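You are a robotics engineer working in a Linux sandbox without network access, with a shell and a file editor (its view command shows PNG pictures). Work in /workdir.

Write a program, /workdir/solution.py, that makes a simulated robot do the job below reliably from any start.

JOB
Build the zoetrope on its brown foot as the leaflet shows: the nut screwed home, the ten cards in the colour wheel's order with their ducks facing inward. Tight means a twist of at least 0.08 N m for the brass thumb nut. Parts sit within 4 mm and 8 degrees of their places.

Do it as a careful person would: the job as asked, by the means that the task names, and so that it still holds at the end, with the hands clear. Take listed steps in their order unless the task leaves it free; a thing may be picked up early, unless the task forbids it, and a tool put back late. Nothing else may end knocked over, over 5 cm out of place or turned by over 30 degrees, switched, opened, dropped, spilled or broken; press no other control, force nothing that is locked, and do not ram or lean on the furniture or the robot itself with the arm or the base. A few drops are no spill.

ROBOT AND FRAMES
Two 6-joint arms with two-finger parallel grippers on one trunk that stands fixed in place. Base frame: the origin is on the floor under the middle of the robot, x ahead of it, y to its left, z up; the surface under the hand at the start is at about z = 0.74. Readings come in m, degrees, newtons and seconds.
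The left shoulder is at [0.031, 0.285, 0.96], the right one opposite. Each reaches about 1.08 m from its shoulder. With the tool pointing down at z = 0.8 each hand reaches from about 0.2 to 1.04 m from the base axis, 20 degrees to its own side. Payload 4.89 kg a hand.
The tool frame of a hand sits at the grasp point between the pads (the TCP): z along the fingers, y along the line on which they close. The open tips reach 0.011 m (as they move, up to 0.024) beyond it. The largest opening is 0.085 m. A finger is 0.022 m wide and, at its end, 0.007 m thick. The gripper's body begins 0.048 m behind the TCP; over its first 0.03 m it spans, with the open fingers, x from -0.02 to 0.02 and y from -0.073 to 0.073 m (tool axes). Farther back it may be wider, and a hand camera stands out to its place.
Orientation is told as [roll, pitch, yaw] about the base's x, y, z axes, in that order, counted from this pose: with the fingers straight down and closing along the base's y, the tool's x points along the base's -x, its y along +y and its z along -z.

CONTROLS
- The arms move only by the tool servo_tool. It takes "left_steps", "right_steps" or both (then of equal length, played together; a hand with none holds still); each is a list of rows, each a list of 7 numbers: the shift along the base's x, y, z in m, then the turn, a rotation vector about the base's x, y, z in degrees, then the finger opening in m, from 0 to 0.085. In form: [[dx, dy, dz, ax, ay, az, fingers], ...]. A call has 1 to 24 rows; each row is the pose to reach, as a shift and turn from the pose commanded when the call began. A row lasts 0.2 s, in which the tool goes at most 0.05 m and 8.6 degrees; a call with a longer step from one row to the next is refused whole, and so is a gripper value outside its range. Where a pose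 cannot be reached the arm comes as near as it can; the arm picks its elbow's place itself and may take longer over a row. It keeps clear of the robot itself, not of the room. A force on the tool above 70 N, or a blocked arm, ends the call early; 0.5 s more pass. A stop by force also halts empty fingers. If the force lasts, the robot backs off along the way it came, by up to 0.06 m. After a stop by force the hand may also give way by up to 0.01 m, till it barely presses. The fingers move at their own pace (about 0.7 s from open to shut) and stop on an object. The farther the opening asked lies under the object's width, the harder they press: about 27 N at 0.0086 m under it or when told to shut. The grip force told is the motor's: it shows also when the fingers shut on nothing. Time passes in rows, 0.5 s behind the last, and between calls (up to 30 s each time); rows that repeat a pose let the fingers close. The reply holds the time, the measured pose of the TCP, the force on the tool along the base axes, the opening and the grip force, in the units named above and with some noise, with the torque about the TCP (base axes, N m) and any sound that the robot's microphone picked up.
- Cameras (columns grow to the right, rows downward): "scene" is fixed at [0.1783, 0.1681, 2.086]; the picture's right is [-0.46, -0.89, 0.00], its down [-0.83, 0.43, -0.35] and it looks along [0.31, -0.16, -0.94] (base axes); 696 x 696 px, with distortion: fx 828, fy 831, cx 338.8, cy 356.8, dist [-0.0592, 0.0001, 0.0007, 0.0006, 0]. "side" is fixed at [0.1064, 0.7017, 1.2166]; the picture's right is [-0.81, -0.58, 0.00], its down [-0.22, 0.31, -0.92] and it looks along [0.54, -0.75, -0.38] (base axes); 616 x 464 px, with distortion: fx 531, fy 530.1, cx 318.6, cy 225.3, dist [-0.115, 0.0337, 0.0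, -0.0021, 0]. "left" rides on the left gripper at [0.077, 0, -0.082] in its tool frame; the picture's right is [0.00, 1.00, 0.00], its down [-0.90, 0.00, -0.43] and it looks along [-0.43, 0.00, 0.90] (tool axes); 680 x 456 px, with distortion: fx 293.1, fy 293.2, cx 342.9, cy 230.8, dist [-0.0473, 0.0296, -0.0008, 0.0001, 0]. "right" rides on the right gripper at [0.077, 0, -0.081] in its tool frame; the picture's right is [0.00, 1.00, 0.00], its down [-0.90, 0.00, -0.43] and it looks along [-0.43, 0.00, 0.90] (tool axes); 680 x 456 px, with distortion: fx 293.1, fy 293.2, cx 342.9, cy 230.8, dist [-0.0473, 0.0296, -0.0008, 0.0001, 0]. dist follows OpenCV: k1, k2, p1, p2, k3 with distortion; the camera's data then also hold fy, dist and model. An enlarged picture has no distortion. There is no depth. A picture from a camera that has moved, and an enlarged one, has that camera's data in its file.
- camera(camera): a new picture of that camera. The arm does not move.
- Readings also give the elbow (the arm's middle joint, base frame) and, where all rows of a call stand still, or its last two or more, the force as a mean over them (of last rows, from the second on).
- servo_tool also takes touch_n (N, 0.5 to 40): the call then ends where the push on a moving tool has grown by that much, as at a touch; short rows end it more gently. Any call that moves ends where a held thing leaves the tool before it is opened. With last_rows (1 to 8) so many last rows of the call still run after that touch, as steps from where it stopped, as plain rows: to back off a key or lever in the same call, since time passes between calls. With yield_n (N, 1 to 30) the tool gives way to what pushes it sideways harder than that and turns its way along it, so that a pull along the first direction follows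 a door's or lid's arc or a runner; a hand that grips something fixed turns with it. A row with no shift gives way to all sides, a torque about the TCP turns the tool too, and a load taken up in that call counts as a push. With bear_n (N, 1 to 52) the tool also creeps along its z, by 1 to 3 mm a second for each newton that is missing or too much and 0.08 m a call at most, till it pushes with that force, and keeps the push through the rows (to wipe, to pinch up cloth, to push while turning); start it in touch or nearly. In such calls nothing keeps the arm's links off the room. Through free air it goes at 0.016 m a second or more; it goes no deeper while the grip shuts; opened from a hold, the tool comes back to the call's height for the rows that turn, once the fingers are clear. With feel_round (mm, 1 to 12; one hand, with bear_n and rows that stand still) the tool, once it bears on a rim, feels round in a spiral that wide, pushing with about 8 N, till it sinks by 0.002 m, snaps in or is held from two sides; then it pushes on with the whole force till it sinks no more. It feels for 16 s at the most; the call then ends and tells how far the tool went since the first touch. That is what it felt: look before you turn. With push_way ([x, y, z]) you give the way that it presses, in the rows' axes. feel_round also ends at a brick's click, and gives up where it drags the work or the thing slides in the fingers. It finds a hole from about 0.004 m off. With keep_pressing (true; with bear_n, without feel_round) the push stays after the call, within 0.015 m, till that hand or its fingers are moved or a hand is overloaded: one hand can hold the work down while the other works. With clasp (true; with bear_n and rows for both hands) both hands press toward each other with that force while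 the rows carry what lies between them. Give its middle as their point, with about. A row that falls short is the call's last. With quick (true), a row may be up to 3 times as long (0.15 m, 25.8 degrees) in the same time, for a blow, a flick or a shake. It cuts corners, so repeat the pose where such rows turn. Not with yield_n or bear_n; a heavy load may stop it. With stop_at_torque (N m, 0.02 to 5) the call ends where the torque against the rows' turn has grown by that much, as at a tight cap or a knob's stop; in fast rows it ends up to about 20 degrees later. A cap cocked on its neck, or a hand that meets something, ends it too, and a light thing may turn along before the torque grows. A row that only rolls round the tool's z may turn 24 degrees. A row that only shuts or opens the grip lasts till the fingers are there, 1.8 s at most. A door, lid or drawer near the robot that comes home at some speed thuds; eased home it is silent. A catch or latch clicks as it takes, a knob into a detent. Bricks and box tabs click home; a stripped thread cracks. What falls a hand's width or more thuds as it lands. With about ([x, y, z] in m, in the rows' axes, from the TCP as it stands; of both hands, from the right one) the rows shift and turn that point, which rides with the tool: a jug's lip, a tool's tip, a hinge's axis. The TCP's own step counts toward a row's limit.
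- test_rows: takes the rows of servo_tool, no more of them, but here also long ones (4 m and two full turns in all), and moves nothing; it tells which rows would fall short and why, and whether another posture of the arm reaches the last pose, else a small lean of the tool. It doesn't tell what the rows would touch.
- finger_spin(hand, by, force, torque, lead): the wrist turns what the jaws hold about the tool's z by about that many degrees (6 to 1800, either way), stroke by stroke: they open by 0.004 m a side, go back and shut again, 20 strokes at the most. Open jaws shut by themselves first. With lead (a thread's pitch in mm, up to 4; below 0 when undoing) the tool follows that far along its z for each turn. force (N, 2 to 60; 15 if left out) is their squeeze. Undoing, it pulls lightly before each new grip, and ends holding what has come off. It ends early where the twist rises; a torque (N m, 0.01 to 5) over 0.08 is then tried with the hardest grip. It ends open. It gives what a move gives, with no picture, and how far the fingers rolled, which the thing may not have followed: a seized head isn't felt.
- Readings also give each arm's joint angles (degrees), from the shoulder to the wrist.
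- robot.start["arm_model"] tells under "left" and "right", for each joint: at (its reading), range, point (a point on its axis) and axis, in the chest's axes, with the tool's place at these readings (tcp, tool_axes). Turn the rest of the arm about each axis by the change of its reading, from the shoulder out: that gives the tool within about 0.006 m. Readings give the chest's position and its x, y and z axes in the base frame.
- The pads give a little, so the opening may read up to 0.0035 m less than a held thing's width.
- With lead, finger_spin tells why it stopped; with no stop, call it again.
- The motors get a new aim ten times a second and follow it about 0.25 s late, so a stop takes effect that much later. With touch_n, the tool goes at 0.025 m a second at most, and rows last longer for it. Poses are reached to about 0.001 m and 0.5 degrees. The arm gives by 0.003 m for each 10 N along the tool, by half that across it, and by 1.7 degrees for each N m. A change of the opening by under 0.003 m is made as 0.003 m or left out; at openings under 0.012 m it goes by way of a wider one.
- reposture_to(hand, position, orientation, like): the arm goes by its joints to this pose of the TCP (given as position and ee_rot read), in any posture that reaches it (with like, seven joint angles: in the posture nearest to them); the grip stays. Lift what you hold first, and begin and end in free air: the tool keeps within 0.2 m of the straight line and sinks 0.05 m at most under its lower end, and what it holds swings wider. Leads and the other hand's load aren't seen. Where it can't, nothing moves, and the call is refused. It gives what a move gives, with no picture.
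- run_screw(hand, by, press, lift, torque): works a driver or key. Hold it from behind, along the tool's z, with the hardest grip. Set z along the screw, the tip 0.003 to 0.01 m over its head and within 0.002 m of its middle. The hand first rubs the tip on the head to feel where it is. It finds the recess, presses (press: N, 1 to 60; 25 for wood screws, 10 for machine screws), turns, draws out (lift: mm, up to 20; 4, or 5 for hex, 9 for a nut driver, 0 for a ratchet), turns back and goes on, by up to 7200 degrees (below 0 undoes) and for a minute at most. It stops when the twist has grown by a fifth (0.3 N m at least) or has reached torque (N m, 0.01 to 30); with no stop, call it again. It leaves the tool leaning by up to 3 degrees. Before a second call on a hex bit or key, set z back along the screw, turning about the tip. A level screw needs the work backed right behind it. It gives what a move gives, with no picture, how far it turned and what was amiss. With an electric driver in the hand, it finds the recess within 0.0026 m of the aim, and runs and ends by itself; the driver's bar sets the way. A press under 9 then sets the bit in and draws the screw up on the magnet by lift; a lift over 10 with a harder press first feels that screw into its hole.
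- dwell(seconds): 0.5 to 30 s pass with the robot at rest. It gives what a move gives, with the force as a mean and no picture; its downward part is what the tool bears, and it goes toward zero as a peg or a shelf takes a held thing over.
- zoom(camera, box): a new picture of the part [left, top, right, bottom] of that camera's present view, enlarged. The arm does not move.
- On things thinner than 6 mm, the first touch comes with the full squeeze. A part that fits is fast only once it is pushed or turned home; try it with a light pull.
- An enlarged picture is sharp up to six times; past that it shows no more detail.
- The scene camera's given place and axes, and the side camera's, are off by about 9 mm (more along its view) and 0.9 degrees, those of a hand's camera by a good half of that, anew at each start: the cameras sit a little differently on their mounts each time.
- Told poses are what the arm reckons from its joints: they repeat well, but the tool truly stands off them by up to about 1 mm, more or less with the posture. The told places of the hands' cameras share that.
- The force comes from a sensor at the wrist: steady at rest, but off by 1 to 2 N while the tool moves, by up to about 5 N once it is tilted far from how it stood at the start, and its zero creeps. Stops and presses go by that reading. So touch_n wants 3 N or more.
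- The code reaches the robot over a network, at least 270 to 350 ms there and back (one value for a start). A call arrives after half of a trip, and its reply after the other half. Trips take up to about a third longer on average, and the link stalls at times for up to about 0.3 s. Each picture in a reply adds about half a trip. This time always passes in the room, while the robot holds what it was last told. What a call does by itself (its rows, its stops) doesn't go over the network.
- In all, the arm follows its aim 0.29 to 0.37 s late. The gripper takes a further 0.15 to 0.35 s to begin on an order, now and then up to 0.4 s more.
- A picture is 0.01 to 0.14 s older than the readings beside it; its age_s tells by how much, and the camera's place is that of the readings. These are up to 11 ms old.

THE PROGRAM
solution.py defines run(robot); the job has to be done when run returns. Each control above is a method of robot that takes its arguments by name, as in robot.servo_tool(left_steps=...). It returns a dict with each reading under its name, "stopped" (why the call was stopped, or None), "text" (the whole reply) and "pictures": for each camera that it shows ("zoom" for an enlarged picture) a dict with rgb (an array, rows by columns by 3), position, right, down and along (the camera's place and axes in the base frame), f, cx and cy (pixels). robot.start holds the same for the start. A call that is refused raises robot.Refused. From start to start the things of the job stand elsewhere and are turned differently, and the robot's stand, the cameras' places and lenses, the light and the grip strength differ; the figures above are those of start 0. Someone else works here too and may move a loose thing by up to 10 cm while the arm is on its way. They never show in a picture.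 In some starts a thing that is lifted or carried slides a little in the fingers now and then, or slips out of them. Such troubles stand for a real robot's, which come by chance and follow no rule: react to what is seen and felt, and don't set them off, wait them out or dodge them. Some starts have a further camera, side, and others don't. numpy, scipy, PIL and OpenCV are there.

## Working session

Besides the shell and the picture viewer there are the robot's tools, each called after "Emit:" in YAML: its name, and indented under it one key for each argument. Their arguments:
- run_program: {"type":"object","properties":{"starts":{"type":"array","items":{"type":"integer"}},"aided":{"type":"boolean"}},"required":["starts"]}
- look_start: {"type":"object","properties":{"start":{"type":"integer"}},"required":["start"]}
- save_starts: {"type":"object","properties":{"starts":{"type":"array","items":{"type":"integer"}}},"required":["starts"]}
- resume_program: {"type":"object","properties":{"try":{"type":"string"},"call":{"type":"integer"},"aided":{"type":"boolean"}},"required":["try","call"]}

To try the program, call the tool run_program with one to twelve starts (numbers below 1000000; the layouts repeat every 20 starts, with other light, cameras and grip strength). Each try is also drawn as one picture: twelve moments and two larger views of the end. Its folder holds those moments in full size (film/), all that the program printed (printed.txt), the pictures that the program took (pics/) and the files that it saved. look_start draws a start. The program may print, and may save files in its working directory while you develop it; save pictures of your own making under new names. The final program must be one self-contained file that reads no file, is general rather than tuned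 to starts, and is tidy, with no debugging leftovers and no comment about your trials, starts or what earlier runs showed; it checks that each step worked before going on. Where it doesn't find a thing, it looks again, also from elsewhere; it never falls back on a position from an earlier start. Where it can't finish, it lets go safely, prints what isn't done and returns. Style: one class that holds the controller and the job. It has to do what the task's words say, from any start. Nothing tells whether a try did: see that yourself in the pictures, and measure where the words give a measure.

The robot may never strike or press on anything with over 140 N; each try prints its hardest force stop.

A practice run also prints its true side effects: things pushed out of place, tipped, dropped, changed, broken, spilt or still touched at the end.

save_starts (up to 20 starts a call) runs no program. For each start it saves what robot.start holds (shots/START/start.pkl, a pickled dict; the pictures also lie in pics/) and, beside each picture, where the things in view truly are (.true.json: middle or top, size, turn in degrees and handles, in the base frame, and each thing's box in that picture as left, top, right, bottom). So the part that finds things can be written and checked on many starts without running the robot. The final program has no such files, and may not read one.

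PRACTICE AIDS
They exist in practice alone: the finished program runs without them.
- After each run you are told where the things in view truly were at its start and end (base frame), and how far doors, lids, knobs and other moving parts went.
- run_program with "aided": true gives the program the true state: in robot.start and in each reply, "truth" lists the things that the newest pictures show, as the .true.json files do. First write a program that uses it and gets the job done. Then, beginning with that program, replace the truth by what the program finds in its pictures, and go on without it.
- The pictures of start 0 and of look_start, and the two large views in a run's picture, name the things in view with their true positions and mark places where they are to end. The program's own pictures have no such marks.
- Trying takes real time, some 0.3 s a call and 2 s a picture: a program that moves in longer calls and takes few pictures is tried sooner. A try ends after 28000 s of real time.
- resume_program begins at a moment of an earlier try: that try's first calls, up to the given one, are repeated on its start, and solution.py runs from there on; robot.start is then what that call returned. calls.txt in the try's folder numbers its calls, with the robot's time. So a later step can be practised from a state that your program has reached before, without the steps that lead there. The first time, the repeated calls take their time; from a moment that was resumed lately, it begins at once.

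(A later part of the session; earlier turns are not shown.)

```bash
cd /workdir/dev && cat -n src/b_robot.py
```

```text
     1	
     2	
     3	# ---------------------------------------------------------------- the gripper's shape
     4	
     5	def tip_reach(opening):
     6	    """How far the fingertips reach beyond the tool point."""
     7	    return float(np.interp(opening, [0.025, 0.04, 0.055, 0.07, 0.085], [0.0245, 0.0233, 0.0208, 0.017, 0.0112]))
     8	
     9	
    10	def top_grip(depth=CARD_PINCH, yaw=0.0):
    11	    """The tool pose, in a card's frame, that pinches its upper end so deep."""
    12	    return tool_pose([0, 0, CARD_HEIGHT - depth + tip_reach(0)], yaw)
    13	
    14	
    15	def finger_boxes(opening):
    16	    """Boxes round the fingers and their links: lower and upper corner in the tool's frame."""
    17	    tip, inner = tip_reach(opening), opening / 2
    18	    one_side = [((-0.011, inner, tip - 0.040), (0.011, inner + 0.008, tip)),
    19	                ((-0.011, inner, tip - 0.040), (0.011, inner + 0.015, tip - 0.008)),
    20	                ((-0.018, inner, tip - 0.055), (0.018, inner + 0.024, tip - 0.032)),
    21	                ((-0.020, 0.0, -0.080), (0.020, 0.5 * inner + 0.052, tip - 0.052))]
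    22	    return [np.sort(np.array(box) * [1, side, 1], 0) for box in one_side for side in (-1, 1)]
    23	
    24	
    25	def box_corners(box):
    26	    return np.array([[x, y, z] for x in box[:, 0] for y in box[:, 1] for z in box[:, 2]])
    27	
    28	
    29	def other_hand(hand):
    30	    return HANDS[1 - HANDS.index(hand)]
    31	
    32	
    33	def thickness_of(name):
    34	    """How thick a part is where it is gripped; a card may also be taken by its width or its length."""
    35	    flat = {"band": BAND_OUTER - BAND_INNER, "card": CARD_THICKNESS, "width": CARD_WIDTH, "length": CARD_HEIGHT}
    36	    return flat.get(name) or 2 * PARTS[name].radius
    37	
    38	
    39	def opening_for(name):
    40	    special = {"disc": 0.044, "band": 0.024, "card": 0.018, "width": 0.046, "length": 0.08}
    41	    return special.get(name) or thickness_of(name) + 0.012
    42	
    43	
    44	def squeeze_for(name):
    45	    """The opening to ask for in a grip; edge to edge, a card is squeezed only lightly."""
    46	    return thickness_of(name) - 0.0035 if name in ("width", "length") else 0.0
    47	
    48	
    49	def grips(name, place):
    50	    """The tool poses in which a part can be taken and mounted, each with a cost."""
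    51	    if name == "band":
    52	        wall = [(BAND_OUTER + BAND_INNER) / 2, 0, BAND_HEIGHT - BAND_PINCH]
    53	        tips = [(pose(wall, turn(pitch=outward)) @ tool_pose((0, 0, 0), yaw, 0, lean), 0.05 * outward + 0.1 * abs(lean))
    54	                for outward in (0, 12) for lean in (0, -15, 15) for yaw in (-90, 90)]
    55	    else:
    56	        leans = np.array((0, -15, 15, -30, 30) if name == "disc" else (0, -8, -16, -24))
    57	        tips = [(tool_pose([-1.2 * corner, 0, max(PARTS[name].pinch, abs(corner) + 0.0005)], pitch=lean),
    58	                 0.04 * abs(lean) + 0.3 * (lean != 0)) for lean, corner in zip(leans, 0.011 * np.sin(np.radians(leans)))]
    59	    options = [(place @ pose(rotation=turn(yaw)) @ tip @ pose([0, 0, -tip_reach(0)]), cost) for tip, cost in tips
    60	               for yaw in range(0, 360, 10 if name == "band" else 15)]
    61	    return [(tool, cost) for tool, cost in options if tilt_of(tool) > STEEPEST]
    62	
    63	
    64	def askew(name, place):
    65	    """By how many degrees a thing is tilted from lying flat, the right way up where it has one."""
    66	    up = place[2, 1] if name in CARD_HOLDS else place[2, 2]
    67	    over = 0.97 if name in CARD_HOLDS else -1.0 if name in ("disc", "nut") else 1.0
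    68	    return np.degrees(np.arccos(np.clip(max(up, -over * up), -1, 1)))
    69	
    70	
    71	def slanted_grips(name, place):
    72	    """The tool poses that take a ring however it lies; those that hold it well and can set it upright cost least."""
    73	    middle, lowest = apply(place, np.mean(PARTS[name].wall) * UP), apply(place, shape_of(name))[:, 2].min()
    74	    tools = [tool_pose(middle, yaw, 0, lean) for lean in (0, -15, 15, -30, 30, -40, 46, 58) for yaw in range(0, 360, 10)]
    75	    options = []
    76	    for tool in (tool for tool in tools if abs(tool[:3, 1] @ place[:3, 2]) < 0.1):
    77	        cost = 0.02 * (180 - tilt_of(tool)) + 0.1 * max(0, askew(name, pose(rotation=DOWN) @ inverse(tool) @ place) - 50)
    78	        for aside, depth in product((0, -0.0085, 0.0085), (0.008, 0.004, 0.002)):
    79	            tips = tool @ pose([aside, 0, depth])
    80	            if tips[2, 3] - 0.011 * abs(tool[2, 0]) > lowest + 0.0005:
    81	                options.append((tips @ pose([0, 0, -tip_reach(0)]), cost + 80 * abs(aside) + 0.002 / depth))
    82	    return options
    83	
    84	
    85	def edge_grips(name, middle, angles, shares):
    86	    """The tool poses that take a card by its width or length, each with a cost.
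    87	
    88	    At an angle of 90 degrees the tool stands square on the card; shares tell where along the edges it grips.
    89	    The fingertips go past the card; where what it lies on is in their way, the tool leans so that their corners bite.
    90	    """
    91	    frame = middle if name == "width" else middle @ pose(rotation=turn(pitch=90))
    92	    half, tip = (CARD_WIDTH + CARD_HEIGHT - thickness_of(name)) / 2, tip_reach(opening_for(name))
    93	    edge = apply(frame, spread(half, 0.001)[:, None] * UP)
    94	    tips = np.vstack([box_corners(box) for box in finger_boxes(opening_for(name))[:2]])
    95	    options = []
    96	    for angle, share, yaw in product(angles, shares, (90, -90)):
    97	        tool = frame @ pose(share * half * UP, turn(roll=angle)) @ tool_pose([0, 0, tip - 0.008], yaw)
    98	        if tilt_of(tool) < STEEPEST:
    99	            continue
   100	        corners = apply(tool, tips)
   101	        gap = min(0, (corners[:, 2] - terrain(corners, True)).min() / -tool[2, 2])
   102	        local = apply(inverse(tool @ pose(gap * UP)), edge)
   103	        depths = np.where(np.abs(local[:, 0]) < 0.011, tip - local[:, 2], -1)
   104	        deep = (depths > 0.004).sum() > 4
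   105	        if deep or abs(wrap(angle, 90)) > 12 and depths.max() > -0.0005 and 3 < depths.argmax() < len(edge) - 4:
   106	            options.append((tool @ pose(min(0, gap + 0.0012) * UP), 0.02 * (180 - tilt_of(tool)) + 0.5 * (not deep)))
   107	    return options
   108	
   109	
   110	def face_grips(middle, spins, yaws, shares, slants):
   111	    """The tool poses that pinch a card's faces over an edge, each with a cost; at no spin that edge is the top."""
   112	    options = []
   113	    for spin, yaw, share, slant, depth in product(spins, yaws, shares, slants, (CARD_PINCH, 0.02, 0.015, 0.011)):
   114	        along, up = (CARD_HEIGHT, CARD_WIDTH) if spin % 180 else (CARD_WIDTH, CARD_HEIGHT)
   115	        tips = pose(rotation=turn(pitch=spin)) @ pose([share * (along / 2 - 0.011), 0, up / 2 - depth], turn(pitch=slant))
   116	        options.append((middle @ tips @ tool_pose(tip_reach(0) * UP, yaw), 0.01 / depth + 0.02 * abs(slant)))
   117	    return options
   118	
   119	
   120	def between_pads(name, held):
   121	    """A round part's pose in the tool's frame once the pads have squared it and, unless it is the band, centred it."""
   122	    axis, tips = held[:3, 2] * [1, 0, 1] / np.hypot(held[0, 2], held[2, 2]), tip_reach(0) * UP
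   123	    origin = tips + Rotation.from_rotvec(np.cross(held[:3, 2], axis)).apply(held[:3, 3] - tips)
   124	    return pose(origin * [1, name == "band", 1], np.c_[np.cross([0, 1.0, 0], axis), [0, 1, 0], axis])
   125	
   126	
   127	def under_drum(points):
   128	    """Whether any of these points, counted from the foot of the spindle, has the drum over it."""
   129	    return bool(((np.linalg.norm(points[:, :2], axis=1) < DISC_RADIUS + 0.003) & (points[:, 2] < DRUM)).any())
   130	
   131	
   132	def slot_pose(drum, way):
   133	    """The pose for a card in the slot nearest to this bearing: duck inward, leaning in a little."""
   134	    step = 36 * round((way - bearing(drum[:3, 0])) / 36)
   135	    return drum @ pose(rotation=turn(step)) @ SLOT @ pose(rotation=turn(roll=-2.3)) @ inverse(PIVOT)
   136	
   137	
   138	class Zoetrope:
   139	    """The controller of both arms and the job."""
   140	
   141	    def __init__(self, robot):
   142	        self.robot = robot
   143	        self.state = robot.start
   144	        self.grid = grid_outline()
   145	        self.opening = {hand: WIDE for hand in HANDS}
   146	        self.told_mount = {hand: inverse(self.told_tool(hand)) @ make_view(robot.start["pictures"][hand]).told
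   147	                           for hand in HANDS}
   148	        self.mount = dict(self.told_mount)
   149	        self.gains = {hand: np.ones(3, np.float32) for hand in HANDS}
   150	        self.board = {}
   151	        self.held = {hand: None for hand in HANDS}
   152	        self.load = {}
   153	        self.survey = []
   154	        self.axis = FOOT_PLACE.copy()
   155	        self.likely = {}
   156	        self.loose = {}
   157	        self.rack = {}
   158	        self.standing = {}
   159	        self.last_place = np.zeros(3)
   160	        self.failed = []
   161	        self.done = []
   162	
   163	    # ------------------------------------------------------------ moving
   164	
   165	    def told_tool(self, hand):
   166	        roll, pitch, yaw = self.state[hand + "_ee_rot"]
   167	        return tool_pose(self.state[hand + "_position"], yaw, roll, pitch)
   168	
   169	    def tool(self, hand):
   170	        return inverse(self.board[hand]) @ self.told_tool(hand)
   171	
   172	    def play(self, hand, path, **options):
   173	        """Runs the tool through poses of the board's frame; returns why it stopped early, if it did."""
   174	        origin = self.told_tool(hand)
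   175	        path = [self.board[hand] @ place for place in path]
   176	        for first in range(0, len(path), 24):
   177	            rows = [[*(place[:3, 3] - origin[:3, 3]),
   178	                     *Rotation.from_matrix(place[:3, :3] @ origin[:3, :3].T).as_rotvec(degrees=True),
   179	                     self.opening[hand]] for place in path[first:first + 24]]
   180	            carriers = [carrier for carrier in HANDS if self.loaded(carrier)]
   181	            self.state = self.robot.servo_tool(**{hand + "_steps": np.array(rows).tolist()}, **options)
   182	            if carriers:
   183	                self.last_place = self.carried(carriers[0])[:3, 3]
   184	            if self.state["stopped"]:
   185	                self.say(hand, 'STOP ' + self.state["stopped"][:110])  #DBG
   186	                return self.state["stopped"]
   187	            origin = path[first:first + 24][-1]
   188	        return None
   189	
   190	    def move(self, hand, *goals, step=0.04, settle=1, **options):
   191	        """Goes to each goal in a straight line, turning the wrist the way that keeps within its range."""
   192	        path, here = [], self.tool(hand)
   193	        for goal in goals:
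   194	            start, end = (np.r_[place[:3, 3], tool_angles(place)] for place in (here, goal))
   195	            way = end - start
   196	            degrees = np.hypot(abs(way[3]) + abs(way[4]), way[5])
   197	            count = int(np.ceil(max(1, np.linalg.norm(way[:3]) / step, degrees / 7.5)))
   198	            path += [tool_pose(row[:3], *row[3:]) for row in np.linspace(start, end, count + 1)[1:]]
   199	            here = goal
   200	        return self.play(hand, path + path[-1:] * settle, **options)
   201	
   202	    def set_fingers(self, hand, opening):
   203	        self.opening[hand] = opening
   204	        self.held[hand] = None
   205	        self.state = self.robot.servo_tool(**{hand + "_steps": [[0, 0, 0, 0, 0, 0, opening]] * 2})
   206	
   207	    def width(self, hand):
   208	        return self.state[hand + "_grip_width"]
   209	
   210	    def holds(self, hand, name):
   211	        """Whether the fingers press on something as thick as this."""
   212	        least = thickness_of(name) - 0.001 if squeeze_for(name) else max(thickness_of(name) - 0.0045, 0.0012)
   213	        return least < self.width(hand) < thickness_of(name) + 0.003 and self.state[hand + "_finger_force"] > 2.5
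   214	
   215	    def loaded(self, hand):
   216	        """Whether a hand still holds what it took."""
   217	        return self.held[hand] is not None and self.holds(hand, self.load[hand])
   218	
   219	    def carried(self, hand):
   220	        """The pose of the thing in a hand."""
   221	        return self.tool(hand) @ self.held[hand]
   222	
   223	    def rise(self, hand, height):
   224	        """The present tool pose, raised to at least this height."""
   225	        here = self.tool(hand)
   226	        return shifted(here, UP * max(0, height - here[2, 3]))
   227	
   228	    def posture(self, hand, tool):
   229	        """How much farther from its shoulder the arm could put this tool pose, and how its wrist is twisted there."""
   230	        told = self.board[hand] @ tool
   231	        wrist = told[:3, 3] - 0.242 * told[:3, 2] - [0.06, 0.42 * SIDE[hand], 0.96]
   232	        offset = np.degrees(np.arcsin(0.134 / max(np.hypot(*wrist[:2]), 0.2)))
   233	        across = heading(bearing(wrist) + SIDE[hand] * offset + 90)
   234	        link = np.cross(told[:3, 2], across)
   235	        link /= np.linalg.norm(link)
   236	        yaw = tool_angles(tool)[0]
   237	        return (0.817 - np.linalg.norm(wrist + 0.134 * SIDE[hand] * across - 0.1 * link),
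   238	                yaw - wrap(yaw - bearing(-link @ told[:3, :3])))
   239	
   240	    def spare_reach(self, hand, tool):
   241	        return self.posture(hand, tool)[0]
   242	
   243	    def twist(self, hand, tool):
   244	        return abs(self.posture(hand, tool)[1])
   245	
   246	    def within_reach(self, hand, tool):
   247	        """The same pose, drawn toward the shoulder as far as it needs."""
   248	        shoulder = apply(inverse(self.board[hand]), [0.06, 0.42 * SIDE[hand], 0])
   249	        inward = (shoulder - tool[:3, 3]) * [1, 1, 0]
   250	        while self.spare_reach(hand, tool) < 0.015:
   251	            tool = shifted(tool, 0.005 * inward / np.linalg.norm(inward))
   252	        return tool
   253	
   254	    def park(self, hand):
   255	        self.move(hand, self.within_reach(hand, self.rise(hand, 0.18)),
   256	                  tool_pose([-0.1, 0.3 * SIDE[hand], 0.23]), settle=0)
   257	
   258	    def travel(self, hand, goal, height=0.16, apart=0.26, **options):
   259	        """Goes up to a clear height, over to the goal and down to it, with the other arm out of the way."""
   260	        if np.linalg.norm((self.tool(other_hand(hand)) - goal)[:2, 3]) < apart:
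   261	            self.make_room(other_hand(hand), goal)
   262	        over = shifted(goal, UP * max(0, height - goal[2, 3]))
   263	        return self.move(hand, self.within_reach(hand, self.rise(hand, height)),
   264	                         self.within_reach(hand, over), goal, **options)
   265	
   266	    def make_room(self, hand, place):
   267	        y = SIDE[hand] * max(0.3, SIDE[hand] * place[1, 3] + 0.3)
   268	        self.move(hand, self.within_reach(hand, self.rise(hand, 0.18)), tool_pose([-0.1, y, 0.23]), settle=0)
   269	
   270	    def viewpoint(self, hand, camera, yaw=0.0, roll=0.0, pitch=0.0):
   271	        """The tool pose that puts the hand's camera at this place."""
   272	        tool = tool_pose((0, 0, 0), yaw, roll, pitch)
   273	        return shifted(tool, camera - apply(tool, self.mount[hand][:3, 3]))
   274	
   275	    # ------------------------------------------------------------ looking
   276	
   277	    def snap(self, hand, part=None):
   278	        """A balanced picture from a hand's camera, or a part of its view, with its pose in the board's frame."""
   279	        view = make_view(self.robot.zoom(camera=hand, box=part or [0, 0, 680, 456])["pictures"]["zoom"])
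   280	        view.tool = inverse(self.board[hand]) @ view.told @ inverse(self.told_mount[hand])
   281	        view.pose = view.tool @ self.mount[hand]
   282	        view.hidden = np.zeros(view.rgb.shape[:2], np.float32)
   283	        for box in finger_boxes(self.state[hand + "_grip_width"]):
   284	            corners = np.clip(project(view, apply(view.tool, box_corners(box))), -9999, 9999)
   285	            cv2.fillConvexPoly(view.hidden, cv2.convexHull(corners.astype(np.int32)), 1.0)
   286	        gains = None if part else balance(view)
   287	        if gains is not None:
   288	            self.gains[hand] = gains.astype(np.float32)
   289	        view.rgb *= self.gains[hand]
   290	        return view
   291	
   292	    def register(self, hand, view, reaches=(0.004, 0.002, 0.001)):
   293	        """Corrects a view's pose, and with it the board's place for this arm, by the mat's grid."""
   294	        slack = reaches[0] * np.array([1, 1, 1, 100, 100, 100])
   295	        change, agree, _ = fit_outline([view], self.grid, np.eye(4), slack, reaches, find_lines)
   296	        if agree < 100:
   297	            return False
   298	        view.pose, view.tool = inverse(change) @ view.pose, inverse(change) @ view.tool
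   299	        self.board[hand] = self.board[hand] @ change
   300	        return True
   301	
   302	    def look(self, hand):
   303	        view = self.snap(hand)
   304	        self.register(hand, view)
   305	        return view
   306	
   307	    def close_up(self, hand, view, point, half):
   308	        """An enlarged picture of what lies within half of a point of the view just taken."""
   309	        size = np.clip(half * view.f / ((point - view.pose[:3, 3]) @ view.pose[:3, 2]) / 228, 1 / 6, 1)
   310	        size = size * np.array([340, 228])
   311	        middle = np.clip(project(view, point), size, [680, 456] - size)
   312	        return self.snap(hand, np.r_[middle - size, middle + size].astype(int).tolist())
   313	
   314	    # ------------------------------------------------------------ board and cameras
   315	
   316	    def rough_board(self, views):
   317	        """The pose of the mat-sized rectangle that holds the most blue."""
   318	        step, best = 0.005, (-np.inf, None)
   319	        flat = plane_points(np.zeros(3), (0.65, 0.85), step)
   320	        for yaw in range(-44, 45, 2):
   321	            frame = pose([0.7, 0, 0.74 + BOARD_THICKNESS], turn(yaw))
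   322	            points = apply(frame, flat)
   323	            blue = sum(np.nan_to_num((blueness(sample(view.rgb, project(view, points))) > 0.1) * 1.0)
   324	                       for view in views)
   325	            score = cv2.blur(blue, tuple(int(2 * half / step) | 1 for half in MAT[::-1]))
   326	            if score.max() > best[0]:
   327	                best = score.max(), frame @ pose(flat.reshape(-1, 3)[score.argmax()])
   328	        return best[1]
   329	
   330	    def lock_on_grid(self, hand, view):
   331	        """Finds the grid from a rough guess, and the right cell of it by the mat's rim."""
   332	        fits = [fit_outline([view], self.grid, pose([x, y, 0]), [0.02, 0.02, 0.01, 1, 1, 3],
   333	                            (0.02, 0.012, 0.006, 0.002), find_lines)
   334	                for x in (0, -0.017, 0.017) for y in (0, -0.017, 0.017)]
   335	        change, agree, _ = max(fits, key=lambda fit: fit[1])
   336	        if agree < 150:
   337	            return False
   338	        flat = plane_points(np.zeros(3), MAT + 0.1, 0.005)
   339	        pixels = project(view, apply(change, flat))
   340	        blue = (blueness(sample(view.rgb, pixels, 0.0)) > 0.1) - 0.1
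   341	        blue *= in_sight(view, pixels)
   342	        cells = [CELL * (i, j) for i in (0, -1, 1) for j in (0, -1, 1, -2, 2)]
   343	        cell = max(cells, key=lambda shift: blue[(np.abs(flat[..., :2] - shift) < MAT).all(-1)].sum())
   344	        change = change @ pose([*cell, 0])
   345	        view.pose, view.tool = inverse(change) @ view.pose, inverse(change) @ view.tool
   346	        self.board[hand] = self.board[hand] @ change
   347	        return self.register(hand, view)
   348	
   349	    def calibrate(self, hand):
   350	        """Finds the board, and how the camera truly sits on the hand, from views with the wrist turned."""
   351	        side = SIDE[hand]
   352	        for x, y in ((-0.02, 0.2), (-0.08, 0.15), (0.02, 0.25)):
   353	            self.move(hand, self.within_reach(hand, tool_pose([x, y * side, 0.27])))
   354	            views = [self.snap(hand)]
   355	            if self.lock_on_grid(hand, views[0]):
   356	                break
   357	        else:
   358	            raise RuntimeError("the mat's grid was not found")
   359	        self.survey.append(views[0])
   360	        views = []
   361	        middle = self.within_reach(hand, tool_pose([-0.03, 0.09 * side, 0.2]))[:3, 3]
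   362	        for angles in ((0, 0, 0), (0, 22, 0), (0, -22, 0), (100 * side, 0, 0), (-100 * side, 0, 0)):
   363	            self.move(hand, tool_pose(middle, *angles), settle=2)
   364	            view = self.snap(hand)
   365	            if self.register(hand, view, (0.018, 0.01, 0.004, 0.002, 0.001)):
   366	                views.append(view)
   367	                if len(views) > 2:
   368	                    self.solve_mount(hand, views)
   369	        if len(views) < 4:
   370	            raise RuntimeError(f"the {hand} camera could not be calibrated")
   371	        self.survey += views
   372	
   373	    def solve_mount(self, hand, views):
   374	        tools = [view.told @ inverse(self.told_mount[hand]) for view in views]
   375	        board = self.board[hand]
   376	
   377	        def misses(change):
   378	            mount, frame = self.told_mount[hand] @ motion(change[:6]), board @ motion(change[6:])
   379	            errors = [six_of(inverse(frame @ view.pose) @ tool @ mount) for tool, view in zip(tools, views)]
   380	            return np.r_[(np.array(errors) / np.repeat([0.0003, 0.001], 3)).ravel(), change[:6] / 0.01]
   381	
   382	        fit = least_squares(misses, np.zeros(12), x_scale=0.001, loss="soft_l1")
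   383	        self.mount[hand] = self.told_mount[hand] @ motion(fit.x[:6])
   384	        self.board[hand] = board @ motion(fit.x[6:])
   385	
   386	    def set_up(self):
   387	        pictures = self.robot.start["pictures"]
   388	        board = self.rough_board([make_view(pictures[name]) for name in ("left", "right", "scene")])
   389	        self.board = {hand: board for hand in HANDS}
   390	        self.park("right")
   391	        for hand in HANDS:
   392	            self.calibrate(hand)
   393	            self.park(hand)
   394	
   395	    def say(self, hand, *text):  #DBG
   396	        t = self.tool(hand); l = self.state  #DBG
   397	        print('[%d %.0fs]' % (getattr(self.robot, 'k', 0), l['time_s']), hand[0], *text, '| tcp', (t[:3, 3] * 1000).round(1), tool_angles(t).round(1), 'F', l[hand + '_wrist_force'], 'w', l[hand + '_grip_width'])  #DBG
```

```bash
cd /workdir/dev && sed -n 1,400p src/c_job.py | cat -n
```

```text
     1	
     2	    # ------------------------------------------------------------ finding things
     3	
     4	    def sweep(self):
     5	        """Fresh views of the whole board and the table round it."""
     6	        self.survey = []
     7	        for hand in HANDS:
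     8	            self.opening[hand] = WIDE
     9	            for x, y in ((0.09, 0.22), (0.06, 0.04), (-0.1, 0.08), (-0.1, 0.3)):
    10	                self.travel(hand, self.within_reach(hand, tool_pose([x, y * SIDE[hand], 0.23])))
    11	                self.survey.append(self.look(hand))
    12	        self.take_stock()
    13	
    14	    def take_stock(self):
    15	        """Notes where the loose parts seem to lie, so as to keep clear of them."""
    16	        self.likely = {name: candidates(self.survey, name, "disc" in self.done)
    17	                       for name in (*PARTS, "band") if name not in self.done}
    18	        self.loose = {name: pose(points[0]) for name, points in self.likely.items() if points}
    19	
    20	    def fit_part(self, hand, view, name, point):
    21	        if name == "band":
    22	            return fit_band([view], pose(point), [0.01, 0.01, 0.008, 8, 8, 1e-3])
    23	        if name == "disc":
    24	            near = self.close_up(hand, view, point, 0.1)
    25	            return best_of([fit_disc(near, pose(point + up * UP), [0.015, 0.015, 0.008, 8, 8, 20]) for up in (0, 0.013)])
    26	        near, shifts = self.close_up(hand, view, point, 0.03), spread(0.004, 0.001)
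    27	        guesses = [pose(point), pose(point + PARTS[name].height * UP, turn(roll=180))][:1 + (name == "nut")]
    28	        return best_of([fit_ring(near, name, guess, [0.003, 0.003, 0.0002, 0.1, 0.1, 1e-3],
    29	                                 raster(shifts, shifts, 0, 0, 0, 0)) for guess in guesses])
    30	
    31	    def measure(self, hand, name, near):
    32	        """The pose of a part that the hand's camera sees lying upright at a place or in its neighbourhood, or None."""
    33	        view = self.look(hand)
    34	        fits = [self.fit_part(hand, view, name, near)]
    35	        if fits[0][2] < 0.7:
    36	            fits += [self.fit_part(hand, view, name, point)
    37	                     for point in candidates([view], name, "disc" in self.done, near, (0.2, 0.2))[:2]]
    38	        place, _, share = best_of(fits)
    39	        self.say(hand, 'measure', name, (place[:3, 3] * 1000).round(1), 'tilt %.1f share %.2f' % (tilt_of(place), share), np.round([f[2] for f in fits], 2))  #DBG
    40	        return place if share > (0.62 if name in RINGS else 0.42) and tilt_of(place) < 20 else None
    41	
    42	    def circle_round(self, point, half, phase, height=0.25):
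    43	        """Close-ups of a place from five sides."""
    44	        hand, views = "left" if point[1] > 0.1 else "right", []
    45	        self.opening[hand] = WIDE
    46	        middle = np.clip(-self.posture(hand, tool_pose(point))[1], -15, 15) + phase
    47	        yaws = middle + np.array([-130, -65, 0, 65, 130])
    48	        for yaw in yaws if tool_angles(self.tool(hand))[0] < middle else yaws[::-1]:
    49	            camera = np.minimum(point * [1, 1, 0] - 0.17 * heading(yaw) + height * UP, [0.2, 1, 1])
    50	            self.travel(hand, self.within_reach(hand, self.viewpoint(hand, camera, yaw)), height - 0.09, settle=2)
    51	            views.append(self.close_up(hand, self.look(hand), point, half))
    52	        return views
    53	
    54	    def search_part(self, name, near, phase=12):
    55	        """The pose of a part that lies anyhow near a place, by views from all sides; or None."""
    56	        close, height, likely = (0.05, 0.25, []) if name in RINGS else (0.11, 0.28, [])
    57	        for half, turned in ((0.14, phase), (close, -phase)):
    58	            place, _, share = search_round(self.circle_round(near, half, turned, height), name, near, likely)
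    59	            likely = [place]
    60	            near = apply(place, shape_of(name).mean(0))
    61	            self.say("right", 'search', name, (near * 1000).round(1), 'tilt %.1f share %.2f' % (tilt_of(place), share))  #DBG
    62	        if name not in ("disc", "nut") and tilt_of(place) > 90:
    63	            place = upside_down(name, place)
    64	        return place if share > (0.24 if name == "band" else 0.38) else None
    65	
    66	    def find(self, name):
    67	        """A part's pose, and whether it shows from above. Looks where it was last, then surveys the board afresh."""
    68	        points = [self.last_place * [1, 1, self.last_place[2] < 0.02]]
    69	        for count, phase in ((0, 12), (3, -20), (8, 0)):
    70	            if count:
    71	                self.sweep()
    72	                points = [*self.likely[name][:count], self.last_place]
    73	            for point in points:
    74	                hand = "left" if point[1] > 0 else "right"
    75	                self.opening[hand] = WIDE
    76	                self.travel(hand, self.within_reach(hand, tool_pose([*point[:2] + [0.02, 0], 0.16 if name in RINGS else 0.18])))
    77	                place = self.measure(hand, name, point)
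    78	                if place is not None:
    79	                    return place, True
    80	            for point in points:
    81	                place = self.search_part(name, point, phase)
    82	                if place is not None:
    83	                    return place, False
    84	        raise RuntimeError(f"the {name} was not found")
    85	
    86	    def look_down_axis(self, hand, height, pitch=0.0):
    87	        """A view from straight over the spindle."""
    88	        def strain(tool):
    89	            return (abs(tool_angles(tool)[0] - now) + 1e4 * max(0, 0.02 - self.spare_reach(hand, tool))
    90	                    + 1e3 * (self.twist(hand, tool) > 160))
    91	
    92	        now = tool_angles(self.tool(hand))[0]
    93	        self.opening[hand] = WIDE
    94	        self.travel(hand, min((self.viewpoint(hand, self.axis + height * UP, yaw, 0, pitch)
    95	                               for yaw in range(-150, 151, 15)), key=strain), settle=2)
    96	        return self.look(hand)
    97	
    98	    def view_spindle(self, hand):
    99	        """Measures where the spindle stands; returns the view down it and a close-up."""
   100	        view = self.look_down_axis(hand, 0.235)
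   101	        near = self.close_up(hand, view, self.axis + TIP * UP, 0.022)
   102	        rim, shifts = circle(TIP_RADIUS, 0, 36), spread(0.003, 0.0002)
   103	        start = best_guess(near, rim, pose(self.axis + TIP * UP) @ raster(shifts, shifts, 0, 0, 0, 0), 0.0003)
   104	        tip, _, share = fit_outline([near], rim, start, [0.001, 0.001, 1e-5, 0.01, 0.01, 0.01], (0.0004, 0.0003),
   105	                                    edge_finder(least=0.02))
   106	        self.say(hand, 'spindle', (tip[:3, 3] * 1000).round(2), 'share %.2f' % share)  #DBG
   107	        if share > 0.35:
   108	            self.axis = tip[:3, 3] * [1, 1, 0]
   109	        return view, near
   110	
   111	    def watch_from(self, hand):
   112	        """A view down on the drum from a hand's own side."""
   113	        self.opening[hand] = WIDE
   114	        camera = self.axis + [-0.02, 0.2 * SIDE[hand], 0.33]
   115	        self.travel(hand, self.within_reach(hand, self.viewpoint(hand, camera, 0, -20 * SIDE[hand], 0)),
   116	                    settle=3, apart=0.15)
   117	        return self.look(hand)
   118	
   119	    # ------------------------------------------------------------ picking things up
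   120	
   121	    def other_cards(self):
   122	        """The poses of the middles of the cards that stand in the rack and in the drum."""
   123	        drum = [pose(self.axis + DRUM * UP, turn(way)) @ SLOT @ inverse(PIVOT) for way in self.standing]
   124	        return [place @ CARD_MIDDLE for place in (*self.rack.values(), *drum)]
   125	
   126	    def obstacles(self, skip=None):
   127	        """Points on everything that stands on or beside the board."""
   128	        def wall(points, top, bottom=-0.017):
   129	            return np.vstack([points * [1, 1, 0] + z * UP for z in np.arange(top, bottom, -0.007)])
   130	
   131	        def post(place, radius, *heights):
   132	            return wall(circle(radius, 0, int(radius * 900) + 6)[:, :3] + place, *heights)
   133	
   134	        def fence(corners, top):
   135	            return wall(np.vstack([segment(a, b, 0.006)[:, :3] for a, b in zip(corners, corners[1:])]), top)
   136	
   137	        (x0, y0), (x1, y1) = RACK_CORNERS
   138	        card = np.array([[-0.02, 0, 0], [0.02, 0, 0]])
   139	        points = [fence([(x0, y0, 0), (x0, y1, 0), (x1, y1, 0), (x1, y0, 0), (x0, y0, 0)], RACK_TOP - 0.004),
   140	                  fence([(-0.2, 0.445, 0), (0.2, 0.445, 0)], 0.08), post(self.axis, 0.004, TIP),
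   141	                  post(self.axis, FOOT_RADIUS, FOOT_TOP), post(self.axis, 0.066, 0.01)]
   142	        points += [post(np.r_[peg, 0], 0.003, 0.008) for peg in PEGS]
   143	        points += [fence(apply(middle, card), middle[2, 3] + CARD_HEIGHT / 2) for middle in self.other_cards()]
   144	        points += [segment((0.19 + 0.577 * z, -0.21, z), (0.19 + 0.577 * z, 0.21, z), 0.01)[:, :3]
   145	                   for z in np.arange(0, 0.24, 0.012)]
   146	        if "disc" in self.done:
   147	            points += [post(self.axis, radius, DRUM + RIM, DRUM) for radius in (0.057, 0.068, DISC_RADIUS)]
   148	            points.append(post(self.axis, PARTS["disc"].radius, TIP))
   149	        for name, place in self.loose.items():
   150	            if name in ("band", "disc") and name not in (*self.done, skip):
   151	                points += [post(place[:3, 3], radius, BAND_HEIGHT + 0.012) for radius in (0.03, DISC_RADIUS)]
   152	            if name in PARTS and name not in (*self.done, skip):
   153	                points.append(post(place[:3, 3], PARTS[name].radius, place[2, 3] + PARTS[name].height))
   154	        return np.vstack(points)
   155	
   156	    def clearance(self, hand, tool, opening, points):
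   157	        """The least distance from the gripper and its camera to these points, or from all but its fingers to the board."""
   158	        camera = self.mount[hand][:3, 3]
   159	        boxes = np.array(finger_boxes(opening) + [[(-0.042, -0.05, -0.28), (0.042, 0.05, -0.075)],
   160	                                                  [camera - (0.04, 0.025, 0.03), camera + (0.022, 0.025, 0.016)]])
   161	        corners = apply(tool, np.vstack([box_corners(box) for box in boxes[4:]]))
   162	        local = apply(inverse(tool), points)[:, None]
   163	        gaps = np.linalg.norm(np.maximum(np.maximum(boxes[:, 0] - local, local - boxes[:, 1]), 0), axis=-1)
   164	        return min(gaps.min(), (corners[:, 2] - terrain(corners, False)).min())
   165	
   166	    def plan_grip(self, name, options, hands=HANDS, best=None):
   167	        """Of tool poses with their costs, the one with the most room and reach to spare; else the best so far."""
   168	        if not options:
   169	            return best
   170	        points = nearest(self.obstacles(name), options[0][0][:3, 3], 4000)
   171	        for hand, (tool, cost) in product(hands, options):
   172	            hover = tool @ pose([0, 0, -0.06])
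   173	            spare, twist = min(self.spare_reach(hand, tool), self.spare_reach(hand, hover)), self.twist(hand, tool)
   174	            cost += 0.003 * twist + 10 * max(0, 0.05 - spare) - 3 * SIDE[hand] * tool[1, 3]
   175	            cost += 2 * sum(np.abs((tool - old) * [1, 1, 1, 10]).max() < 0.2 for old in self.failed)
   176	            if spare < 0.01 or twist > 150 or abs(tool_angles(tool)[0]) > 165 or best and cost > best.cost:
   177	                continue
   178	            room = self.clearance(hand, tool, opening_for(name), points)
   179	            sight = np.linspace(apply(tool, [0, 0, 0.012]), apply(hover, self.mount[hand][:3, 3]), 16)
   180	            cost += 300 * max(0, 0.012 - room) + 3000 * max(0, 0.002 - room)
   181	            cost += 100 * max(0, 0.016 - np.linalg.norm(points[:, None] - sight, axis=-1).min()) * (name in self.loose)
   182	            if not best or cost < best.cost:
   183	                best = SimpleNamespace(name=name, hand=hand, tool=tool, cost=cost, room=room)
   184	        if best and best.name == name: print('plan', name, len(options), best and (best.hand, tool_angles(best.tool).round(), 'cost %.2f clear %.1f spare %.0f' % (best.cost, 1000 * best.room, 1000 * self.spare_reach(best.hand, best.tool))))  #DBG
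   185	        return best
   186	
   187	    def grip(self, hand, name, place, tool):
   188	        """Feels its way down to the tool pose and shuts the fingers; False, and backs off, if that takes nothing."""
   189	        if not self.move(hand, tool, step=0.005, touch_n=5) and self.tool(hand)[2, 3] > tool[2, 3] + 0.0006:
   190	            self.move(hand, tool, touch_n=5)
   191	        if np.linalg.norm((self.tool(hand) - tool)[:3, 3]) < (0.006 if squeeze_for(name) else 0.003):
   192	            self.set_fingers(hand, squeeze_for(name))
   193	            self.say(hand, 'gripped', name)  #DBG
   194	            if self.holds(hand, name):
   195	                self.held[hand], self.load[hand] = inverse(self.tool(hand)) @ place, name
   196	                return True
   197	            self.set_fingers(hand, opening_for(name))
   198	        self.failed.append(tool)
   199	        self.move(hand, tool @ pose([0, 0, -0.06]))
   200	        return False
   201	
   202	    def pick(self, name, caught=None):
   203	        """Takes a loose part, or one that is caught at a known place; returns the hand that holds it, or None."""
   204	        place, plain = self.find(name) if caught is None else (caught, False)
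   205	        for _ in range(4):
   206	            self.last_place = place[:3, 3]
   207	            plan = self.plan_grip(name, grips(name, place))
   208	            under = "disc" in self.done and under_drum(apply(place, shape_of(name)) - self.axis)
   209	            if name in RINGS and caught is None and (plan is None or plan.room < 0.001 or tilt_of(place) > 12 or under):
   210	                plan = self.plan_grip(name, slanted_grips(name, place))
   211	                if plan is not None and self.lift_out(plan, place):
   212	                    self.lay_down(plan.hand)
   213	                return None
   214	            if plan is None:
   215	                raise RuntimeError(f"the {name} lies out of reach")
   216	            hand, tool = plan.hand, plan.tool
   217	            self.opening[hand] = opening_for(name)
   218	            hover = shifted(tool, 0.06 * UP) if plain else tool @ pose([0, 0, -0.06])
   219	            self.travel(hand, hover, max(0.16 if plain else 0.2, hover[2, 3]), settle=2)
   220	            seen = self.measure(hand, name, place[:3, 3]) if plain else place
   221	            if seen is None:
   222	                place, plain = self.search_part(name, place[:3, 3]), False
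   223	                if place is None:
   224	                    return None
   225	                continue
   226	            shift, place = (seen - place)[:3, 3], seen
   227	            if np.linalg.norm(shift) < 0.004:
   228	                return self.take(hand, name, place, shifted(tool, shift * [1, 1, 0.5]))
   229	        return None
   230	
   231	    def take(self, hand, name, place, tool):
   232	        """Grips a round part and lifts it, over everything if it hangs askew; returns the hand, or None."""
   233	        if not self.grip(hand, name, place, tool):
   234	            return None
   235	        self.held[hand] = between_pads(name, self.held[hand])
   236	        self.move(hand, shifted(self.tool(hand), 0.025 * UP), step=0.008, settle=0)
   237	        if tilt_of(place) > 15 and self.loaded(hand):
   238	            lowest = apply(self.carried(hand), shape_of(name))[:, 2].min()
   239	            height = CARD_TOPS if name == "band" else TIP
   240	            self.move(hand, self.within_reach(hand, shifted(self.tool(hand), max(0, height + 0.015 - lowest) * UP)), step=0.02)
   241	        return hand
   242	
   243	    def way_out(self, hand):
   244	        """The shortest free shift of the hand that lifts what it holds and takes that out from under the drum."""
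   245	        tool, points = self.tool(hand), self.obstacles(self.load[hand])
   246	        shape = apply(self.carried(hand), shape_of(self.load[hand]))
   247	        points = cKDTree(nearest(points, tool[:3, 3], 2000))
   248	
   249	        def trouble(shift):
   250	            gaps = np.array([(points.query(shape + share * shift)[0].min(),
   251	                              self.clearance(hand, shifted(tool, share * shift), self.width(hand), points.data))
   252	                             for share in (0.25, 0.5, 0.75, 1)])
   253	            return (np.hypot(*shift[:2]) + 0.2 * ("disc" in self.done and under_drum(shape + shift - self.axis))
   254	                    + 0.1 * (terrain(shape + shift, False) < 0).mean() + 5 * np.maximum(0, 0.008 - gaps).sum())
   255	
   256	        return min((length * heading(way) + height * UP for length in np.arange(0, 0.1, 0.015)
   257	                    for way in range(0, 360, 20 if length else 360) for height in (0.022, 0.008)), key=trouble)
   258	
   259	    def lift_out(self, plan, place):
   260	        """Takes a fallen thing as planned and lifts it clear; True if the hand then holds it."""
   261	        hand = plan.hand
   262	        self.opening[hand] = opening_for(plan.name)
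   263	        self.travel(hand, plan.tool @ pose([0, 0, -0.07]), 0.17, settle=2)
   264	        self.look(hand)
   265	        if self.grip(hand, plan.name, place, plan.tool):
   266	            shift = self.way_out(hand)
   267	            self.say(hand, 'lift', (shift * 1000).round())  #DBG
   268	            self.move(hand, shifted(self.tool(hand), shift), step=0.005, touch_n=5)
   269	            self.failed += [plan.tool] * (not self.loaded(hand))
   270	        return self.loaded(hand)
   271	
   272	    def bring(self, hand, held, goal, drop=0.006, tolerance=0.0004, **options):
   273	        """Brings a pose that rides with the tool down to a goal in steps, each correcting what the last one missed."""
   274	        for rest in (drop, drop / 2, 0, 0, 0):
   275	            target = shifted(goal, rest * UP)
   276	            here = self.tool(hand)
   277	            miss = (target - here @ held)[:3, 3]
   278	            if rest == 0 and np.hypot(*miss[:2]) < tolerance and abs(miss[2]) < 0.001:
   279	                break
   280	            wanted = target @ inverse(held)
   281	            if np.linalg.norm(six_of(inverse(here) @ wanted)[3:]) < np.radians(0.7):
   282	                wanted = shifted(here, miss)
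   283	            if self.move(hand, wanted, settle=2, **options):
   284	                return False
   285	        self.say(hand, 'brought', ((self.tool(hand) @ held - goal)[:3, 3] * 1000).round(2))  #DBG
   286	        return True
   287	
   288	    def level_goal(self, hand, position):
   289	        """A level pose there for a held round part, turned so that the arm is at ease."""
   290	        def strain(goal):
   291	            tool = goal @ inverse(self.held[hand])
   292	            return 0.002 * self.twist(hand, tool) - 10 * min(self.spare_reach(hand, tool), 0.05)
   293	
   294	        return min((pose(position, turn(yaw)) for yaw in range(0, 360, 5)), key=strain)
   295	
   296	    def free_spot(self, name):
   297	        """A clear place for a thing on the mat that both hands reach."""
   298	        spots = plane_points(np.array([-0.02, 0.1, 0]), (0.1, 0.16), 0.02).reshape(-1, 3)
   299	        room = np.linalg.norm((spots[:, None] - self.obstacles(name))[..., :2], axis=-1).min(1)
   300	        reach = [min(self.spare_reach(hand, tool_pose(spot + 0.1 * UP)) for hand in HANDS) for spot in spots]
   301	        return spots[(np.minimum(room, 0.11) + 2 * np.minimum(reach, 0.02)).argmax()]
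   302	
   303	    def lay_down(self, hand):
   304	        """Sets what a hand holds on a free spot, as flat as the arm can."""
   305	        name, held = self.load[hand], self.held[hand]
   306	        spot, shape, options = self.free_spot(name), apply(held, shape_of(name)), []
   307	        for lean, yaw in product(leanings([15, 30, 38, 45]), range(0, 360, 15)):
   308	            tool = pose(rotation=lean @ turn(yaw) @ DOWN)
   309	            points = apply(tool, shape)
   310	            options.append((shifted(tool, spot - np.r_[points.mean(0)[:2], points[:, 2].min()]), 0.2 * askew(name, tool @ held)))
   311	        plan = self.plan_grip(name, options, [hand])
   312	        if plan is None:
   313	            raise RuntimeError("there is no free spot within reach")
   314	        if not self.travel(hand, shifted(plan.tool, 0.02 * UP), 0.21, settle=2):
   315	            self.move(hand, shifted(plan.tool, -0.001 * UP), step=0.003, touch_n=4)
   316	        self.say(hand, 'laid down', (spot * 1000).round())  #DBG
   317	        self.set_fingers(hand, min(self.width(hand) + 0.016, WIDE))
   318	        self.move(hand, self.tool(hand) @ pose([0, 0, -0.06]), step=0.012)
   319	
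   320	    # ------------------------------------------------------------ parts on the spindle
   321	
   322	    def measure_held(self, hand, name):
   323	        """Finds where a ring or the disc sits in the fingers now."""
   324	        view = self.look(hand)
   325	        guess = view.tool @ self.held[hand]
   326	        if name == "disc":
   327	            place, _, share = best_of([fit_disc(view, shifted(guess, -down * UP), [0.005, 0.005, 0.005, 5, 5, 20])
   328	                                       for down in (0, 0.012)])
   329	        else:
   330	            near, shifts = self.close_up(hand, view, apply(guess, PARTS[name].height * UP), 0.03), spread(0.01, 0.001)
   331	            place, _, share = fit_ring(near, name, guess, [0.005, 0.0004, 0.005, 0.5, 10, 1e-3],
   332	                                       raster(shifts, 0, shifts, 0, spread(20, 5), 0))
   333	        self.say(hand, 'held', name, (six_of(inverse(guess) @ place) * [1e3, 1e3, 1e3, 57.3, 57.3, 57.3]).round(1), 'share %.2f' % share)  #DBG
   334	        if share > 0.3:
   335	            self.held[hand] = inverse(view.tool) @ place
   336	
   337	    def put_on_spindle(self, hand, name):
   338	        """Lowers a held part down the spindle and lets go of it there, unless it is lost on the way."""
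   339	        def underside():
   340	            return self.carried(hand)[2, 3]
   341	
   342	        def go_to(height, step, **options):
   343	            self.move(hand, shifted(self.tool(hand), (height - underside()) * UP), step=step, **options)
   344	
   345	        lowest, passed = (THREAD_START, THREAD_START + 0.0025) if name == "nut" else (PARTS[name].seat, SHOULDER - 0.004)
   346	        for _ in range(4):
   347	            tool = self.level_goal(hand, self.axis + (TIP + 0.02) * UP) @ inverse(self.held[hand])
   348	            self.travel(hand, tool, tool[2, 3], settle=2)
   349	            if not self.holds(hand, name):
   350	                break
   351	            self.measure_held(hand, name)
   352	            goal = pose(self.axis + (TIP + 0.002) * UP, turn(bearing(self.carried(hand)[:3, 0])))
   353	            if self.bring(hand, self.held[hand], goal, touch_n=4):
   354	                go_to(max(lowest - 0.001, SHOULDER - 0.007), 0.0015, touch_n=4)
   355	                if underside() > passed and self.holds(hand, name):
   356	                    self.play(hand, [self.tool(hand)] * 3, bear_n=5, feel_round=2, push_way=[0, 0, -1])
   357	                    self.say(hand, 'felt %.1f' % (underside() * 1000))  #DBG
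   358	            if not self.holds(hand, name):
   359	                break
   360	            if underside() < passed:
   361	                palm = apply(self.tool(hand), [0, 0, -0.044])[2]
   362	                go_to(max(lowest + 0.0005, underside() + TIP - palm), 0.004, touch_n=4)
   363	                self.say(hand, 'lowered %.1f' % (underside() * 1000))  #DBG
   364	                break
   365	            go_to(TIP + 0.02, 0.01)
   366	        else:
   367	            self.lay_down(hand)
   368	        self.set_fingers(hand, opening_for(name))
   369	        self.move(hand, self.rise(hand, TIP + 0.04), step=0.02, settle=0)
   370	
   371	    def height_on_spindle(self, hand, name):
   372	        """How high a part's underside is on the spindle, or None if it is not on it."""
   373	        part = PARTS[name]
   374	        view, near = self.view_spindle(hand)
   375	        guess = pose(self.axis + part.seat * UP)
   376	        if name == "disc":
   377	            place, _, share = fit_disc(view, disc_on_axis(view, self.axis), [0.002, 0.002, 0.006, 1, 1, 20])
   378	        else:
   379	            rim, heights = circle(part.radius, part.wall[1]), np.arange(-0.002, TIP + 0.002 - part.seat, 0.001)
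   380	            start = best_guess(near, rim, guess @ raster(0, 0, heights, 0, 0, 0), 0.0006)
   381	            place, _, share = fit_outline([near], rim, start, [0.001, 0.001, 0.004, 0.1, 0.1, 1e-3], (0.001, 0.0008),
   382	                                          edge_finder())
   383	            face = project(near, apply(place, circle(0.7 * part.radius, part.height)[:, :3]))
   384	            share *= likeness(sample(near.rgb, face[None], 0.0), name).mean() > 0.25
   385	        self.say(hand, 'on spindle', name, (place[:3, 3] * 1000).round(1), 'tilt %.1f share %.2f' % (tilt_of(place), share))  #DBG
   386	        return place[2, 3] if share > (0.6 if name in ("bead", "washer") else 0.3) else None
   387	
   388	    def mount_part(self, name):
   389	        """Puts a part on the spindle, again if it is lost or caught; returns the hand that did it."""
   390	        caught, self.last_place = None, [*self.likely[name], self.axis][0]
   391	        for _ in range(16):
   392	            hand, caught = self.pick(name, caught), None
   393	            if hand is None:
   394	                continue
   395	            self.put_on_spindle(hand, name)
   396	            height = self.height_on_spindle(hand, name)
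   397	            if height is not None and height < (THREAD_START if name == "nut" else PARTS[name].seat) + 0.0035:
   398	                return hand
   399	            caught = None if height is None else pose(self.axis + height * UP)
   400	        raise RuntimeError(f"the {name} could not be mounted")
```

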